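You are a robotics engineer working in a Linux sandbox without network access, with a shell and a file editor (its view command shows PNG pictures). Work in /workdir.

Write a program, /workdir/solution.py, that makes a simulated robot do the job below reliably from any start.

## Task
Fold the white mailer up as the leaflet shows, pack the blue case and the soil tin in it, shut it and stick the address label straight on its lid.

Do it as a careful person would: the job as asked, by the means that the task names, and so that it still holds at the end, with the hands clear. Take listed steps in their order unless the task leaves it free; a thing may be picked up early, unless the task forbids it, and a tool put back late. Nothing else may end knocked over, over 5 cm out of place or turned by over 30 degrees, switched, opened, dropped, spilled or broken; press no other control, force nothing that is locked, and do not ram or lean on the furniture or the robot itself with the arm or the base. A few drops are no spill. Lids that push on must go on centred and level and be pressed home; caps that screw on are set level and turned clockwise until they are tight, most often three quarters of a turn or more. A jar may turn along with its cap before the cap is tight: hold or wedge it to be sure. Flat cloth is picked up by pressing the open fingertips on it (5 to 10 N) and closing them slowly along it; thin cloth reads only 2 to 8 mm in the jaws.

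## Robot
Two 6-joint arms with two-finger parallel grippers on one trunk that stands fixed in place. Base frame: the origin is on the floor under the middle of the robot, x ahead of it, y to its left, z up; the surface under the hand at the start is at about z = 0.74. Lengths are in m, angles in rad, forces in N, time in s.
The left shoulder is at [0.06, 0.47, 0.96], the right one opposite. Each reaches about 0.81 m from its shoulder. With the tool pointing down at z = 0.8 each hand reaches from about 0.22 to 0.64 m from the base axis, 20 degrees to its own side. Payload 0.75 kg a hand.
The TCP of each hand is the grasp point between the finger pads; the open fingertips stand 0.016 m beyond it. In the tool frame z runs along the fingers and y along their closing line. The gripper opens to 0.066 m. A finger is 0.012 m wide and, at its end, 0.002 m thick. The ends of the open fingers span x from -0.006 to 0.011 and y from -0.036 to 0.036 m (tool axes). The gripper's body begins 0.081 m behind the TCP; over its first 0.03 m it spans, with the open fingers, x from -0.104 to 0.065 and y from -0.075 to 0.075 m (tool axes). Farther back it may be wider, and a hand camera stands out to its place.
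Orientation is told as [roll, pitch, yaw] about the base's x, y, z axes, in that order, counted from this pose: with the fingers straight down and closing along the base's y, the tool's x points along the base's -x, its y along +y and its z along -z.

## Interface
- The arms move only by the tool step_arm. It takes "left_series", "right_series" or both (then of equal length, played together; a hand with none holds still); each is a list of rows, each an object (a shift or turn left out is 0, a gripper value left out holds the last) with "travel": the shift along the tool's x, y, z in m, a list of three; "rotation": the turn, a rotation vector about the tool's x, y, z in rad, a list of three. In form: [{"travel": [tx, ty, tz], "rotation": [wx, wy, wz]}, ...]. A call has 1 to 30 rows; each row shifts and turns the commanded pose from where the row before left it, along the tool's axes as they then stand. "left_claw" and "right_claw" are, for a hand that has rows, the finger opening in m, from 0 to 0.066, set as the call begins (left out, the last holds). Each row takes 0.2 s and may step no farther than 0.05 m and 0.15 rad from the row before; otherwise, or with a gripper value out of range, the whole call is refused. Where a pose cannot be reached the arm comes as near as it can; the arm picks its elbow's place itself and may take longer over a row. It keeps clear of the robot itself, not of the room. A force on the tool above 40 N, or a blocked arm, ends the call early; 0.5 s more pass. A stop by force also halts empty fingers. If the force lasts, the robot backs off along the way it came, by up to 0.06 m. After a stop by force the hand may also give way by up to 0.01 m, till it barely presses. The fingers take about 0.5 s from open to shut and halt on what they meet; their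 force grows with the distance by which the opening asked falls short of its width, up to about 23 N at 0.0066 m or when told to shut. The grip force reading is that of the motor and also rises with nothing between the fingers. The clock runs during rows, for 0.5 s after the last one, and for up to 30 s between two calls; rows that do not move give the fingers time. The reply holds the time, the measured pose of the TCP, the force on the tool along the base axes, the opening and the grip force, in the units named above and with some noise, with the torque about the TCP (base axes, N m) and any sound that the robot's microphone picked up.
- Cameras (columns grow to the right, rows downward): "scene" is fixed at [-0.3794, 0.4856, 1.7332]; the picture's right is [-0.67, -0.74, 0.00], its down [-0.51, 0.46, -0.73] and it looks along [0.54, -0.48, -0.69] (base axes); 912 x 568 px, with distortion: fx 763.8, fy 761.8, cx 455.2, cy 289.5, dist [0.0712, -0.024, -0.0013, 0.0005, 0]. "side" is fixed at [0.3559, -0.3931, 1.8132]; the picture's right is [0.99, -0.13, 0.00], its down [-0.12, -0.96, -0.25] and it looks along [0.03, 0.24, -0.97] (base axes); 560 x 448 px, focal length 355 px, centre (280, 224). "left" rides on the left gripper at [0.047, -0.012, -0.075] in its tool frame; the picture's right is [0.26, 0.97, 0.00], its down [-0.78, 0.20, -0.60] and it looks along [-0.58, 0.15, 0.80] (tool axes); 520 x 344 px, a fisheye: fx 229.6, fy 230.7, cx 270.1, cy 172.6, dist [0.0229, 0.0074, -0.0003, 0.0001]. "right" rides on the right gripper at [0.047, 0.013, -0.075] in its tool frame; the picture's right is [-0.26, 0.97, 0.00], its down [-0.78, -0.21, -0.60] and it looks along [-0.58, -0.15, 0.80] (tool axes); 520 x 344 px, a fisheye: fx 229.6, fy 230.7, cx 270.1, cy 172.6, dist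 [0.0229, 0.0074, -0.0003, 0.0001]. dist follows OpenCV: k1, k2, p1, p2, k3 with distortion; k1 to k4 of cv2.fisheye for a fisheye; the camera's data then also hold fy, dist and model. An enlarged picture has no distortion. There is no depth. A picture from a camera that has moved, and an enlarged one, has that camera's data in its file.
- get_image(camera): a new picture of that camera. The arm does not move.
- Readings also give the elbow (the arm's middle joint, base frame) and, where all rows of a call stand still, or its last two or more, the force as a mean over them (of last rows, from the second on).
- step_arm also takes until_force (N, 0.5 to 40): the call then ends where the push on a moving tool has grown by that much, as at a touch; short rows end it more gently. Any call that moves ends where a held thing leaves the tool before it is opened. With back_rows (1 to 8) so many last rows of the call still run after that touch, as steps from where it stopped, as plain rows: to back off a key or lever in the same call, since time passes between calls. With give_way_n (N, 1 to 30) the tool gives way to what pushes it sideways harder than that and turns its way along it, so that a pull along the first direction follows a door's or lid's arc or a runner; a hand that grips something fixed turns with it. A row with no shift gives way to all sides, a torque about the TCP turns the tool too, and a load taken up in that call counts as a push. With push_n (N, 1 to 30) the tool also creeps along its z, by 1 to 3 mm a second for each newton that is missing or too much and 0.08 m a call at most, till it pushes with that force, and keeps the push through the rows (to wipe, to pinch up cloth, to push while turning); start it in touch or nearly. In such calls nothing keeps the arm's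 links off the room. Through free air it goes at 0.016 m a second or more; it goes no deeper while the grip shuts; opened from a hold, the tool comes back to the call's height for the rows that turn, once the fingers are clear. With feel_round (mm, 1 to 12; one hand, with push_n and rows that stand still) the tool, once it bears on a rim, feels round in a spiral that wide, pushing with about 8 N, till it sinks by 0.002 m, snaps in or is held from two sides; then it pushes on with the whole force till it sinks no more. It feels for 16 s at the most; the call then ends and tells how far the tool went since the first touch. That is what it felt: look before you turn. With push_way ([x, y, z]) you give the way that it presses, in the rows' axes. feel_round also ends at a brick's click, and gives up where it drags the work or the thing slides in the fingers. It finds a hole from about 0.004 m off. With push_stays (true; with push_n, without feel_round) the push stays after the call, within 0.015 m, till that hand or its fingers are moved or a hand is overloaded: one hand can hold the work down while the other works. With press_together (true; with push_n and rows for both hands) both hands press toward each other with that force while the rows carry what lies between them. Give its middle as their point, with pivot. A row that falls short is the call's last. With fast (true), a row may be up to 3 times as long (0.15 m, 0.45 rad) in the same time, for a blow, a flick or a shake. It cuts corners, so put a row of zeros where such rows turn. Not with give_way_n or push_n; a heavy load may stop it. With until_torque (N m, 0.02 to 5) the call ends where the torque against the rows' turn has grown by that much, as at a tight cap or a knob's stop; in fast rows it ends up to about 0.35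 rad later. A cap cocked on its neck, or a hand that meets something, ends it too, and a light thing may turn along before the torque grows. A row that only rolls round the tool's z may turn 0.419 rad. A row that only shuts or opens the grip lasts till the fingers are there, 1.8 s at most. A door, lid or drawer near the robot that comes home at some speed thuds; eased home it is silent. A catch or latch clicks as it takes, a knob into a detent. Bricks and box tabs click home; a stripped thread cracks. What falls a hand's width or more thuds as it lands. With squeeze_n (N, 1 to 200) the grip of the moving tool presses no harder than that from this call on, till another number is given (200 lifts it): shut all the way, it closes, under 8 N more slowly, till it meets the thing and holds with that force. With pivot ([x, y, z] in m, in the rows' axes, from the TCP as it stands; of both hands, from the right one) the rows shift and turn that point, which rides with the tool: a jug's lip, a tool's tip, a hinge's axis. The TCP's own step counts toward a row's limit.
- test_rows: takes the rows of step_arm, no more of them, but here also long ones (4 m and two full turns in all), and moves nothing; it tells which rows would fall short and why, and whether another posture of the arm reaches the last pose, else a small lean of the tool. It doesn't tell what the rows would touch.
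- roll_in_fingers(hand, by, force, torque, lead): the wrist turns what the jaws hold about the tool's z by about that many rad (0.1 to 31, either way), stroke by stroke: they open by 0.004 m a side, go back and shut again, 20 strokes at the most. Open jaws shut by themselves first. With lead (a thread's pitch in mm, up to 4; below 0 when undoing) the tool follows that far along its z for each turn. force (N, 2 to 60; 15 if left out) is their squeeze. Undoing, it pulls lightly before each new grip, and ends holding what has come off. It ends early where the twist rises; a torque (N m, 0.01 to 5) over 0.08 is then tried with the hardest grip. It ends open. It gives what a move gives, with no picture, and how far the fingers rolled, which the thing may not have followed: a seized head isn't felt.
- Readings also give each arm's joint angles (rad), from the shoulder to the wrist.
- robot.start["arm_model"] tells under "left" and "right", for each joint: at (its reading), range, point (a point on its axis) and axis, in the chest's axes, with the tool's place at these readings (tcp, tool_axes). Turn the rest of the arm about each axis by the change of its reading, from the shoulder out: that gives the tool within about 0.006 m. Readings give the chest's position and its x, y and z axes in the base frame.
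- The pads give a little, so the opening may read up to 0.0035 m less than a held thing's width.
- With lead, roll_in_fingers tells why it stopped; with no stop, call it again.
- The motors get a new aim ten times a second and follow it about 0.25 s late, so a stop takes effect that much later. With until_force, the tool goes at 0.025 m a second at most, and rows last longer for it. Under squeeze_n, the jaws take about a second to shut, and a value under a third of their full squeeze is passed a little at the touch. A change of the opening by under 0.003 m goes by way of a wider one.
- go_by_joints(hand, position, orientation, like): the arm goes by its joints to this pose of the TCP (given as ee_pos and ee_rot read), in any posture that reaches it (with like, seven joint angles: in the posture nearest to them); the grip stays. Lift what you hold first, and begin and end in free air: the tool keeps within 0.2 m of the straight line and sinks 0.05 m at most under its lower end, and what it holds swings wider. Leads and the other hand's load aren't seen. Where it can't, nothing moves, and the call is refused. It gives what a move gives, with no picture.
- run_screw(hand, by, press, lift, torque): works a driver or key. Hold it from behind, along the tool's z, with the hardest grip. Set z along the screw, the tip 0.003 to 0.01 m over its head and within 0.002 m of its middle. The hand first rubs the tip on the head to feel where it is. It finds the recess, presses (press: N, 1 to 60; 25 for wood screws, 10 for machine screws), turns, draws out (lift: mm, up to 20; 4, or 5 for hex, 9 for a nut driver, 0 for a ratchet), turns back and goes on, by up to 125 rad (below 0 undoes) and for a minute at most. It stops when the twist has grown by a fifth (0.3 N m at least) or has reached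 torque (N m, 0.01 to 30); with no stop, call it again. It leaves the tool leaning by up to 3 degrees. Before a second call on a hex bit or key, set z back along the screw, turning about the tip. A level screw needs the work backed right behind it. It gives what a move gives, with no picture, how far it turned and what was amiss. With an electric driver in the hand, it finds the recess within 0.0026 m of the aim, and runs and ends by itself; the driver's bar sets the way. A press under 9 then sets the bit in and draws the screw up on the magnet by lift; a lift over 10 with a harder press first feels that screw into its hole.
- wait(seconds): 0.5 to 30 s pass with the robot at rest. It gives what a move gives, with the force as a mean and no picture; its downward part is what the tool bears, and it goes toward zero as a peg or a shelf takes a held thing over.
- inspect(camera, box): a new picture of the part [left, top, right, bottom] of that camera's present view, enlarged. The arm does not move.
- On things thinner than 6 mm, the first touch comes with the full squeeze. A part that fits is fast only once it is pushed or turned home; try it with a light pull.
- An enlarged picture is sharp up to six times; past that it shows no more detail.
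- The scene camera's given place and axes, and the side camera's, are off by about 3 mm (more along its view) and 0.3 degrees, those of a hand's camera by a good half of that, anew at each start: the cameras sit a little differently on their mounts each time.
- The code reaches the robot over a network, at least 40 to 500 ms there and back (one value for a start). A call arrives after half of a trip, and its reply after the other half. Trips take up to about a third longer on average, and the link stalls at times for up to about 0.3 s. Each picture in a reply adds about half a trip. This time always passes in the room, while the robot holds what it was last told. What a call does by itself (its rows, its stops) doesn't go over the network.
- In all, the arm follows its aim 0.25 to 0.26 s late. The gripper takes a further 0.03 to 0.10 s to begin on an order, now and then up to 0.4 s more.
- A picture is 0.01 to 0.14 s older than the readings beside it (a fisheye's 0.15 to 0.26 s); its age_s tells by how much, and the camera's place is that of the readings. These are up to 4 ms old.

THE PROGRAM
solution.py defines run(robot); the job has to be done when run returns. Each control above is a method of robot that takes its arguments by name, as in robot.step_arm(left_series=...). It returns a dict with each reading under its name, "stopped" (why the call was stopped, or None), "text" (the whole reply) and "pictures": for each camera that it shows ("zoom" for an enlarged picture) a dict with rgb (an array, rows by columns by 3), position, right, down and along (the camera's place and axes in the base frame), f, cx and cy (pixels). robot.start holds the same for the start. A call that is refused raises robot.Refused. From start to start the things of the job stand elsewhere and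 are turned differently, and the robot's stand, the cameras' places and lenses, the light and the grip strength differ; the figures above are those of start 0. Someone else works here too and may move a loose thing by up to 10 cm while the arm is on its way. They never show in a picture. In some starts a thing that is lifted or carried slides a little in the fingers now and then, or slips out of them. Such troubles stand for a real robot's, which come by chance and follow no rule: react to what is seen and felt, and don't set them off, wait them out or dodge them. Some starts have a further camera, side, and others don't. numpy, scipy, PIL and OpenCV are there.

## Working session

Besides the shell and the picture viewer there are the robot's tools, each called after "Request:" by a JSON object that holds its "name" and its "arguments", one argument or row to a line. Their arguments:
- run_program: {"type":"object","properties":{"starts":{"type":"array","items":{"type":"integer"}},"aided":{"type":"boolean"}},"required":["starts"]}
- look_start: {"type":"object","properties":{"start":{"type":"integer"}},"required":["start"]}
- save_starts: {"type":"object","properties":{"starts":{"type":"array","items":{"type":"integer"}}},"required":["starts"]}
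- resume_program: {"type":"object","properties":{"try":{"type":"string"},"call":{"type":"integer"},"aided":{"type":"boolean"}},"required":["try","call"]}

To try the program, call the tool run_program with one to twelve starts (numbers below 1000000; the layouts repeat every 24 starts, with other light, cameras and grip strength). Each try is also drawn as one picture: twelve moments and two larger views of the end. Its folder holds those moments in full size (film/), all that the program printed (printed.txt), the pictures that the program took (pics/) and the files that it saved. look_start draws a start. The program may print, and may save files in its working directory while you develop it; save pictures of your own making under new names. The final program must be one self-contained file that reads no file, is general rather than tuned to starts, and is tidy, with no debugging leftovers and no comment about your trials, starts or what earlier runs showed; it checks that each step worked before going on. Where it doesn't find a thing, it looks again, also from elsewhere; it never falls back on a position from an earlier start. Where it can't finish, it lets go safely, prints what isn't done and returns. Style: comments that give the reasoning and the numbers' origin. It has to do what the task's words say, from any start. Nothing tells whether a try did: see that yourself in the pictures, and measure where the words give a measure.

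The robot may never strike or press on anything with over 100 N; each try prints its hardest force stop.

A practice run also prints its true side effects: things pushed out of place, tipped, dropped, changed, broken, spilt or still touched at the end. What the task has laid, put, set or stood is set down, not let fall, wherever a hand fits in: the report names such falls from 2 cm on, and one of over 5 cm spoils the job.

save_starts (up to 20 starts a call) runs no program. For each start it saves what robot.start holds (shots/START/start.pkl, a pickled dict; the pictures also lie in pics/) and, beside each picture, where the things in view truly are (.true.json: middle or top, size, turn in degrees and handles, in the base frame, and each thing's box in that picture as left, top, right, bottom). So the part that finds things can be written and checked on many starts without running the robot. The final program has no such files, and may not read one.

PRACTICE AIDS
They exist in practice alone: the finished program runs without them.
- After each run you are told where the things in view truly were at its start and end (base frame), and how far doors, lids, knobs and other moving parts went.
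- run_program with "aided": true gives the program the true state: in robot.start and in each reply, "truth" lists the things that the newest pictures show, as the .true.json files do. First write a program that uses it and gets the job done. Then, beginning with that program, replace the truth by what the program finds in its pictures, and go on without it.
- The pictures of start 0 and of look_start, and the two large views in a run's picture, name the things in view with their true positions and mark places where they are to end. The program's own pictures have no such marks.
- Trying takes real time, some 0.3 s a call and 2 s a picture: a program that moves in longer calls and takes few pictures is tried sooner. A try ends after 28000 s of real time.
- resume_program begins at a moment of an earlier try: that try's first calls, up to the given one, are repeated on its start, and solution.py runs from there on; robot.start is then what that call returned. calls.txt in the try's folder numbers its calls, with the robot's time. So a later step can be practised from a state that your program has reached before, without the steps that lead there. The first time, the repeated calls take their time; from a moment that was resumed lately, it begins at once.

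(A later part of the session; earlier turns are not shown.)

```bash
cd /workdir; ls; wc -l src/*.py dev/*.py
```

```text
dev
pics
runs
shots
snap.png
solution.py
src
start0
   140 src/p1_geometry.py
   138 src/p2_arm.py
   194 src/p3_shapes.py
   235 src/p4_vision.py
   272 src/p5_motion.py
   267 src/p6_folding.py
   312 src/p7_closing.py
   159 src/p8_planning.py
   160 src/p9_job.py
   105 dev/B.py
   101 dev/C.py
    23 dev/D.py
    96 dev/L.py
   108 dev/arm.py
   211 dev/bot.py
     8 dev/build.py
    12 dev/env.py
    58 dev/fit0.py
   121 dev/fold.py
    72 dev/geo.py
    37 dev/kin0.py
    48 dev/lib0.py
    36 dev/opt.py
    15 dev/p.py
    40 dev/plan_test.py
    31 dev/run1.py
    36 dev/seq.py
    29 dev/util.py
  3064 total
```

```bash
cd /workdir; cat src/p1*.py src/p2*.py src/p3*.py
```

```text
"""Fold the white mailer, pack the blue case and the soil tin, shut it and stick the label on.

Card springs back to about 0.55 of the angle it was folded to, so each flap is first prised off
the table and folded well past its place. The rolled side walls then lock the tray, the things go
in, the lid is creased and steered shut, and the label is laid on and wiped down. The cameras
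measure the mailer before and after each step, and a step that did not take is done again.

Lengths are in mm, angles in degrees (joints in rad), forces in N. The room frame is the base
frame with z counted from the table top. The mailer's frame lies in the middle of its floor, with
X along its length and Y toward its lid. A side is +1 for right and -1 for left, both for the
hands and for the mailer's two ends.
"""
import copy
import itertools
import re
from collections import Counter, namedtuple
from contextlib import suppress
from functools import partial

import cv2
import numpy as np
from scipy.ndimage import distance_transform_edt, map_coordinates, minimum_filter
from scipy.spatial import cKDTree
from scipy.spatial.transform import Rotation

X, Y, Z = np.eye(3)
ZERO = np.zeros(3)
TABLE = 740.0 * Z       # the table top in the base frame, from the task
SIDES = (1, -1)


class Setback(Exception):
    """A step went wrong in a way that another try may mend."""


class Stuck(Exception):
    """The job cannot go on."""


# ---------------------------------------------------------------------------------------------
# Geometry
# ---------------------------------------------------------------------------------------------

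def unit(v):
    return v / np.linalg.norm(v, axis=-1, keepdims=True)


def wrap(angle, period=360):
    return (angle + period / 2) % period - period / 2


def turn(axis, angle):
    """Rotation matrices about a unit axis, for one angle or an array of them."""
    a = np.radians(angle)[..., None, None]
    K = np.array([[0, -axis[2], axis[1]], [axis[2], 0, -axis[0]], [-axis[1], axis[0], 0]])
    return np.eye(3) + np.sin(a) * K + (1 - np.cos(a)) * (K @ K)


def rotvec(R):
    return Rotation.from_matrix(R).as_rotvec()


def rotation(w):
    return Rotation.from_rotvec(w).as_matrix()


def polar(u, v, angle):
    """The direction that lies `angle` from u toward v."""
    return u * np.cos(np.radians(angle)) + v * np.sin(np.radians(angle))


def sweep(first, last, step):
    """Even values after `first` up to `last`, no more than `step` apart."""
    return np.linspace(first, last, max(1, int(np.ceil(abs(last - first) / step))) + 1)[1:]


def grid(*axes):
    return np.stack(np.meshgrid(*axes, indexing="ij"), -1).reshape(-1, len(axes))


class Pose:
    """A place with axes, or an array of them. Calling it maps points out of its frame."""

    def __init__(self, p=ZERO, R=np.eye(3)):
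        self.p, self.R = np.asarray(p, float), np.asarray(R, float)

    def __call__(self, points):
        points = np.asarray(points, float)
        return points @ np.swapaxes(self.R, -1, -2) + (self.p[..., None, :] if points.ndim > 1 else self.p)

    def __matmul__(self, other):
        return Pose(self.p + (self.R @ other.p[..., None])[..., 0], self.R @ other.R)

    def __add__(self, shift):
        return Pose(self.p + shift, self.R)

    def __getitem__(self, index):
        return Pose(self.p[index], self.R[index])

    def inverse(self):
        return Pose(R=np.swapaxes(self.R, -1, -2)) @ Pose(-self.p)

    def back(self, distance):
        """Drawn back along its own z, which for a hand is along the fingers."""
        return self + -distance * self.R[..., 2]

    def line(self, other, step, swing):
        """Poses on the straight way to `other`, at most `step` mm and `swing` degrees apart."""
        shift, w = other.p - self.p, rotvec(self.R.T @ other.R)
        parts = sweep(0, 1, 1 / max(np.linalg.norm(shift) / step, np.degrees(np.linalg.norm(w)) / swing, 1))
        return [Pose(self.p + u * shift, self.R @ rotation(u * w)) for u in parts]


def stack(poses):
    return Pose([a.p for a in poses], [a.R for a in poses])


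def flat(x, y, yaw):
    """Frames that lie on the table."""
    return Pose(np.stack([x, y, np.zeros_like(x)], -1), turn(Z, yaw))


def about(point, axis, angle):
    R = turn(axis, angle)
    return Pose(point - R @ point, R)


def twist(point, axis):
    """Velocity at the origin and spin of a unit turn about an axis through a point."""
    return np.concatenate([np.cross(point, axis), axis], -1)


def tool(fingers, closing, bulk):
    """Tool axes from the fingers' direction, their closing line and the side of the bulky mount."""
    z = unit(np.asarray(fingers, float))
    y = unit(closing - z * (z @ closing))
    x = np.cross(y, z)
    return np.c_[x, y, z] if x @ bulk < 0 else np.c_[-x, -y, z]


# ---------------------------------------------------------------------------------------------
# Arms. A hand's pose has the tool's axes and lies in the middle between the fingertips.
# ---------------------------------------------------------------------------------------------

TIP = np.array([2.5, 0.0, 16.0])        # that middle, from the TCP (the task's finger figures)
DOWN = np.diag([-1.0, 1.0, -1.0])       # tool axes at roll = pitch = yaw = 0
# Links, from arm_model. With all joints at zero the arm points straight up.
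UPPER_ARM, FOREARM, WRIST = np.array([59.5, 0.0, 300.0]), 300.0, 199.8
JOINT_AXES = (Z, Y, Y, Z, Y, Z)
# The ranges of arm_model, less room for the reading errors, a stretched elbow and a straight wrist.
JOINT_LOW = np.radians([-168, -98, 22, -168, 10, -169])
JOINT_HIGH = np.radians([168, 66, 172, 168, 121, 169])
STIFFNESS = 1e3 * np.array([80, 200, 190, 20, 100, 50])     # N mm per rad, from the sag under load


def block(x, y, z):
    """Points on the faces of a box, about 10 mm apart."""
    points = grid(*[np.linspace(a, b, 2 + int((b - a) / 11)) for a, b in (x, y, z)])
    return points[((points == points.min(0)) | (points == points.max(0))).any(1)]


# The gripper behind its fingers, measured in the pictures: rail, plate, camera, mount and motor.
GRIPPER = np.vstack([block((-20, 25), (-76, 76), (-99, -73)), block((-35, 32), (-50, 50), (-104, -97)),
                     block((45, 66), (-22, 22), (-94, -71)), block((-110, -35), (-26, 26), (-137, -94)),
                     block((-35, 20), (-22, 22), (-215, -99))]) - TIP
# One finger of the shut gripper: a wedge that grows from 12 x 2 mm to 57 x 26 mm.
FINGER = np.array([(x * min(6 + 0.34 * d, 28.5), y, -d) for d in range(0, 90, 6) for x in (-1, -0.5, 0, 0.5, 1)
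                   for y in (0.08 * d, min(2 + 0.47 * d, 26))])


def gripper_points(gap):
    return np.vstack([(FINGER + gap / 2 * Y) * (1, s, 1) for s in SIDES] + [GRIPPER])


def fingertip(place, R, toward, gap):
    """The pose that puts the lowest corner of one fingertip, that toward a direction, at a place."""
    corner = (-6 * np.clip(R[2, 0] / 0.1, -1, 1), np.sign(R[:, 1] @ toward) * (gap / 2 + 1), 0)
    return Pose(place - R @ corner, R)


Move = namedtuple("Move", "hand poses claw push")


class Hand:
    """One arm: its kinematics, the errors of its readings and what it was last told."""

    def __init__(self, start, side):
        self.side, self.name = side, "right" if side > 0 else "left"
        shoulder = np.add(start["arm_model"][self.name]["point"][1], start["chest position"])
        self.shoulder = 1e3 * shoulder - TABLE
        self.offset = np.zeros(6)       # true joints less read ones; the hand's camera finds them
        # Friction and weight keep each joint short of its aim. That lag is learnt on the way, as
        # weights of the terms of lag_terms(), beginning with what is usual for these arms.
        self.lag = 1e-3 * np.array([[0, 5, 0], [0, 11, 16], [0, 10, 9], [0, 3, 25], [0, 3, 14], [0, 5, 0]], float)
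        self.lag_doubt = np.array([np.diag([2e-3, 3e-3, 8e-3]) ** 2] * 6)
        self.read(start)
        self.rest()
        self.claw = self.gap

    def to(self, *poses, claw=None, push=None):
        """A move through poses, with a new opening and a new force to press with, if given."""
        return Move(self, poses, claw, None if push is None else tuple(push))

    def read(self, reply):
        tcp = Pose(1e3 * np.array(reply[self.name + "_ee_pos"]) - TABLE,
                   Rotation.from_euler("xyz", reply[self.name + "_ee_rot"]).as_matrix() @ DOWN)
        self.told = tcp @ Pose(TIP)
        self.q = self.joints(self.told)         # steadier than the joint readings
        self.gap = 1e3 * reply[self.name + "_finger_gap"]
        self.posture = reply[self.name + "_joint angles"]

    def rest(self):
        """At the start and after a stop the robot aims at about where the hand is."""
        self.aim, self.goal, self.aim_known = self.told, self.pose(), False
        self.way, self.push = np.zeros(6), ZERO

    def pose(self):
        return self.chain(self.q + self.offset)[0]

    def chain(self, q):
        """The hand's pose and the joints' twists, for one set of joints or an array of them."""
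        frame, twists = Pose(self.shoulder), []
        links = (ZERO, UPPER_ARM, FOREARM * Z, ZERO, ZERO, WRIST * Z + TIP)
        for axis, angle, link in zip(JOINT_AXES, np.moveaxis(np.degrees(q), -1, 0), links):
            frame = frame @ Pose(R=turn(axis, angle))
            twists.append(twist(frame.p, frame.R @ axis))
            frame = frame @ Pose(link)
        return frame, np.stack(twists, -2)

    def joints(self, pose):
        """Joints for poses, with the elbow up and the wrist bent down."""
        w = pose(-TIP - WRIST * Z) - self.shoulder
        upper, crook = np.linalg.norm(UPPER_ARM), np.arctan2(UPPER_ARM[0], UPPER_ARM[2])
        d = np.clip(np.linalg.norm(w, axis=-1), 10, upper + FOREARM - 1e-3)
        heading, pitch = np.arctan2(w[..., 1], w[..., 0]), np.arctan2(np.hypot(w[..., 0], w[..., 1]), w[..., 2])
        lift = pitch - np.arccos((upper ** 2 + d * d - FOREARM ** 2) / (2 * upper * d)) - crook
        slope = pitch + np.arccos((FOREARM ** 2 + d * d - upper ** 2) / (2 * FOREARM * d))
        M = turn(Y, -np.degrees(slope)) @ turn(Z, -np.degrees(heading)) @ pose.R
        return np.stack([heading, lift, slope - lift, np.arctan2(M[..., 1, 2], M[..., 0, 2]),
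                         np.arccos(np.clip(M[..., 2, 2], -1, 1)), np.arctan2(M[..., 2, 1], -M[..., 2, 0])], -1)

    def leeway(self, pose):
        """Degrees to the nearest joint limit; below zero a pose is out of reach."""
        q = self.joints(pose)
        return np.degrees(np.minimum(q - JOINT_LOW, JOINT_HIGH - q).min(-1))

    def torques(self, q, point, force):
        """What the joints bear for a force at a point of the hand, in N mm."""
        pose, twists = self.chain(q)
        return twists @ np.r_[force, np.cross(pose(point), force)]

    def lag_terms(self, q):
        """For each joint: a constant, the way it last moved, and the lever of the hand's weight."""
        return np.c_[np.ones(6), self.way, self.torques(q, -110 * Z, Z) / 400]

    def aims(self, path, pushes):
        """What to command so that the soft joints follow a path and press with given forces."""
        at, aims = self.q + self.offset, []
        self.run = np.zeros(6)          # how far each joint has gone one way
        for q, push in zip(path, pushes):
            moves = np.abs(q - at) > 7e-4
            way = np.where(moves, np.sign(q - at), self.way)
            self.run = np.where(way == self.way, self.run, 0) + moves * np.abs(q - at)
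            self.way, at = way, np.where(moves, q, at)
            lead = (self.lag * self.lag_terms(q)).sum(1) + self.torques(q, ZERO, push) / STIFFNESS
            aims.append(self.chain(q - self.offset + lead)[0])
        return aims

    def learn(self):
        """Kalman update of the lag after a move through free air."""
        lags, terms = self.joints(self.aim) - self.q, self.lag_terms(self.q + self.offset)
        for j in np.flatnonzero((self.run > 3e-3) & self.aim_known):
            P = self.lag_doubt[j] + np.diag([7e-4, 3e-4, 0]) ** 2
            gain = P @ terms[j] / (terms[j] @ P @ terms[j] + 1.5e-3 ** 2)
            self.lag[j] += gain * (lags[j] - terms[j] @ self.lag[j])
            self.lag_doubt[j] = P - np.outer(gain, terms[j] @ P)


# ---------------------------------------------------------------------------------------------
# Models of the things, measured in enlarged pictures
# ---------------------------------------------------------------------------------------------

CARD = 3.0      # the card's thickness; the creases lie half way through it
Panel = namedtuple("Panel", "parent hinge axis outline")


def mirrored(half):
    return half + [(-x, y) for x, y in reversed(half)]


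def mailer_panels():
    """The flat blank. A crease's angle counts from flat, and grows as its panel folds inward."""
    panels = {
        "floor": Panel(None, None, None, mirrored([(93, -59), (93, 59)])),
        "front": Panel("floor", (0, -59), -X, mirrored([(0, -108), (11, -117.3), (90, -117.3), (90, -59)])),
        "back": Panel("floor", (0, 59), X, mirrored([(90, 59), (90, 117)])),
        "lid": Panel("back", (0, 117), X, mirrored([(82.5, 117), (82.5, 231.5)])),
        "tuck": Panel("lid", (0, 231.5), X, mirrored([(78.5, 231.5), (78.5, 262.5), (76.8, 271), (72, 278),
                                                     (65, 282.8), (56.5, 284.5)])),
    }
    ear = [(90, 62), (146.3, 66), (146.3, 99.3), (121, 113.5), (90, 115.3)]
    inner = [(158, 57), (216, 53.8), (216, 43), (219.5, 41), (219.5, 21), (216, 19)]
    for s in SIDES:
        for name, parent, x, outline in (
                ("front ear", "front", 90, [(x, -y) for x, y in ear]),
                ("back ear", "back", 90, ear),
                ("wing", "lid", 82.5, [(82.5, 120), (92, 122), (99, 126), (107, 132), (114, 140), (121, 149),
                                       (132.5, 168.5), (132.5, 208.5), (82.5, 225.5)]),
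                ("outer", "floor", 93, [(93, -60.8), (151, -60.8), (151, 60.8), (93, 60.8)]),
                ("rim", ("outer", s), 151, [(151, -58), (158, -57), (158, 57), (151, 58)]),
                ("inner", ("rim", s), 158, inner + [(x, -y) for x, y in reversed(inner)])):
            panels[name, s] = Panel(parent, (s * x, 0), -s * Y, [(s * x, y) for x, y in outline])
    return panels


def side_wall(s, outer, rim, inner):
    return {("outer", s): outer, ("rim", s): rim, ("inner", s): inner}


def rolled_wall(s):
    """With its tabs in their slots, the inner wall hangs straight down."""
    return side_wall(s, 90, 80, 100)


class Shape:
    """Flat panels joined by creases. Its state holds its place, its turn and each crease's angle."""

    def __init__(self, panels, thickness=0.0, **state):
        self.panels, self.thickness = panels, thickness
        self.names = list(panels)
        self.state = dict.fromkeys(["x", "y", "z", "roll", "pitch", "yaw"] + self.names[1:], 0.0)
        self.state.update(state)
        creases = {name: (np.array([*p.hinge, 0]), p.axis) for name, p in panels.items() if p.parent}
        rim, face, self.hulls = [], [], []
        for i, (name, panel) in enumerate(panels.items()):
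            corners = np.c_[panel.outline, np.zeros(len(panel.outline))]
            if np.cross(corners, np.roll(corners, -1, 0))[:, 2].sum() < 0:
                corners = corners[::-1]
            joints = [creases[n] for n in creases if name in (n, panels[n].parent)]
            for a, b in zip(corners, np.roll(corners, -1, 0)):
                cut = not any(np.abs(np.cross([a - c, b - c], axis)).max() < 0.1 for c, axis in joints)
                count = int(round(np.linalg.norm(b - a) / 7))
                rim += [(i, cut, *(a + (b - a) * (k + 0.5) / count), *np.cross(unit(b - a), Z)) for k in range(count)]
            hull = cv2.convexHull(corners[:, :2].astype(np.float32))[:, 0]
            normals = unit((np.roll(hull, -1, 0) - hull)[:, ::-1] * (1, -1))
            self.hulls.append((normals.T, (normals * hull).sum(1)))
            inside = grid(*[np.arange(a + 3, b, 6) for a, b in zip(hull.min(0), hull.max(0))])
            face += [(i, x, y, 0) for x, y in inside[self.covers(i, inside, -2)]]
        self.rim, self.face = np.array(rim), np.array(face)

    def __getitem__(self, key):
        return self.state[key]

    def but(self, changes):
        """A copy with other values in its state."""
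        other = copy.copy(self)
        other.state = {**self.state, **changes}
        return other

    def frame(self):
        return flat(self["x"], self["y"], self["yaw"])

    def covers(self, index, points, margin=0.0):
        normals, distances = self.hulls[index]
        return (points[:, :2] @ normals < distances + margin).all(1)

    def folds(self):
        """Each panel's frame within the shape's own."""
        frames = {None: Pose()}
        for name, panel in self.panels.items():
            hinge = about(np.array([*panel.hinge, self.thickness / 2]), panel.axis, self[name]) if panel.parent else Pose()
            frames[name] = frames[panel.parent] @ hinge
        return frames

    def frames(self):
        """The panels' frames in the room."""
        body = self.frame() @ Pose(self["z"] * Z, turn(X, self["roll"]) @ turn(Y, self["pitch"]))
        folds = self.folds()
        return body @ stack([folds[name] for name in self.names])

    def points(self):
        """Points all over the panels, in the room."""
        both = np.vstack([self.face, self.rim[:, [0, 2, 3, 4]]])
        return (self.frames()[both[:, 0].astype(int)] @ Pose(both[:, 1:] + self.thickness / 2 * Z)).p

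    def carried_by(self, crease):
        """Which panels move with a crease."""
        moved = {crease}
        for name, panel in self.panels.items():
            if panel.parent in moved:
                moved.add(name)
        return np.array([name in moved for name in self.names])

    def twists(self, key, frames):
        """How each panel moves per mm or degree of one value of the state."""
        moved = np.ones(len(self.names))
        if key in ("x", "y", "z"):
            return np.outer(moved, np.eye(6)["xyz".index(key)])
        if key in self.panels:
            frame, panel = frames[self.names.index(key)], self.panels[key]
            point, axis, moved = frame((*panel.hinge, self.thickness / 2)), frame.R @ panel.axis, self.carried_by(key)
        else:
            point, axis = frames.p[0], frames.R[0][:, ("roll", "pitch", "yaw").index(key)]
        return np.outer(moved, np.radians(twist(point, axis)))

    def hits(self, frames, eye, points):
        """For each panel, how far behind each point the line of sight meets it (inf for never)."""
        depth = np.full((len(self.names), len(points)), np.inf)
        distance = np.linalg.norm(points - eye, axis=1)
        inward = frames.inverse()
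        for i, (origin, local) in enumerate(zip(inward(eye), inward(points))):
            t = (self.thickness / 2 - origin[2]) / (local[:, 2] - origin[2] + 1e-9)
            met = (t > 0) & self.covers(i, origin + t[:, None] * (local - origin), 1.0)
            depth[i, met] = ((t - 1) * distance)[met]
        return depth

    def edges(self, frames, eye, panels=None):
        """Points of the outline that should show from `eye`.

        Returns their panels, their places, the outward direction square to the line of sight,
        and whether they stand against the background rather than against more card.
        """
        rim = self.rim if panels is None else self.rim[panels[self.rim[:, 0].astype(int)]]
        index, cut = rim[:, 0].astype(int), rim[:, 1] > 0
        at = frames[index] @ Pose(rim[:, 2:5] + self.thickness / 2 * Z)
        outward, normal, sight = (at.R @ rim[:, 5:, None])[..., 0], at.R[..., 2], unit(at.p - eye)
        facing = -(normal * sight).sum(1)
        across = unit(np.cross(np.cross(normal, outward), sight))
        across *= np.sign((across * outward).sum(1))[:, None]
        # A cut edge shows where the near face ends, a crease where its rounded back does; both
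        # look 0.7 mm smaller than they are.
        points = at.p + self.thickness / 2 * np.where(cut[:, None], np.sign(facing)[:, None] * normal, across)
        points -= 0.7 * outward
        inside, beyond = np.split(self.hits(frames, eye, np.r_[points - 2 * across, points + 4 * across]), 2, axis=1)
        inside[index, np.arange(len(index))] = beyond[index, np.arange(len(index))] = np.inf
        free = np.isinf(beyond.min(0))
        brown = cut & ((outward * sight).sum(1) < -0.35) & (beyond.min(0) > -2)
        shows = (inside.min(0) > -1) & (np.abs(facing) > 0.2) & (free | brown)
        return index[shows], points[shows], across[shows], free[shows]


def rectangle(width, length, sign=1):
    """Points round a rectangle, with the direction in which it grows brighter (sign 1: inward)."""
    sides = [(u * half + v * t, -sign * u) for u, v, half, span in ((X, Y, width / 2, length / 2), (Y, X, length / 2, width / 2))
             for t in np.arange(2 - span, span - 1)]
    return np.array(sides + [(-p, -n) for p, n in sides])[..., :2]


class Thing:
    """A loose thing, known by the outline of its top in one colour layer of the pictures."""

    def __init__(self, name, size, layer, outline, base):
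        self.name, self.size, self.layer, self.outline = name, np.array(size), layer, outline
        self.frame = Pose(base * Z)         # under its middle
        self.round = layer == "grey"
        self.grip, self.placed = None, False

    def points(self):
        return self.frame(block(*[(-half, half) for half in self.size[:2] / 2], (0, self.size[2])))


BOARD, FEEDER = 8.0, 75.0       # heights of the board under the case and the tin, and of the label feeder


def loose_things():
    """The case has a blue frame round a white sticker; the grey tin shows only by its circle."""
    circle = np.array([(22 * polar(X, Y, a), polar(X, Y, a)) for a in range(0, 360, 3)])[..., :2]
    return (Thing("blue case", (100, 34, 18), "blue", np.r_[rectangle(100, 34), rectangle(87, 24, -1)], BOARD),
            Thing("soil tin", (44, 44, 18), "grey", circle, BOARD),
            Thing("address label", (70, 85, 0), "red", rectangle(70, 85), FEEDER))
```

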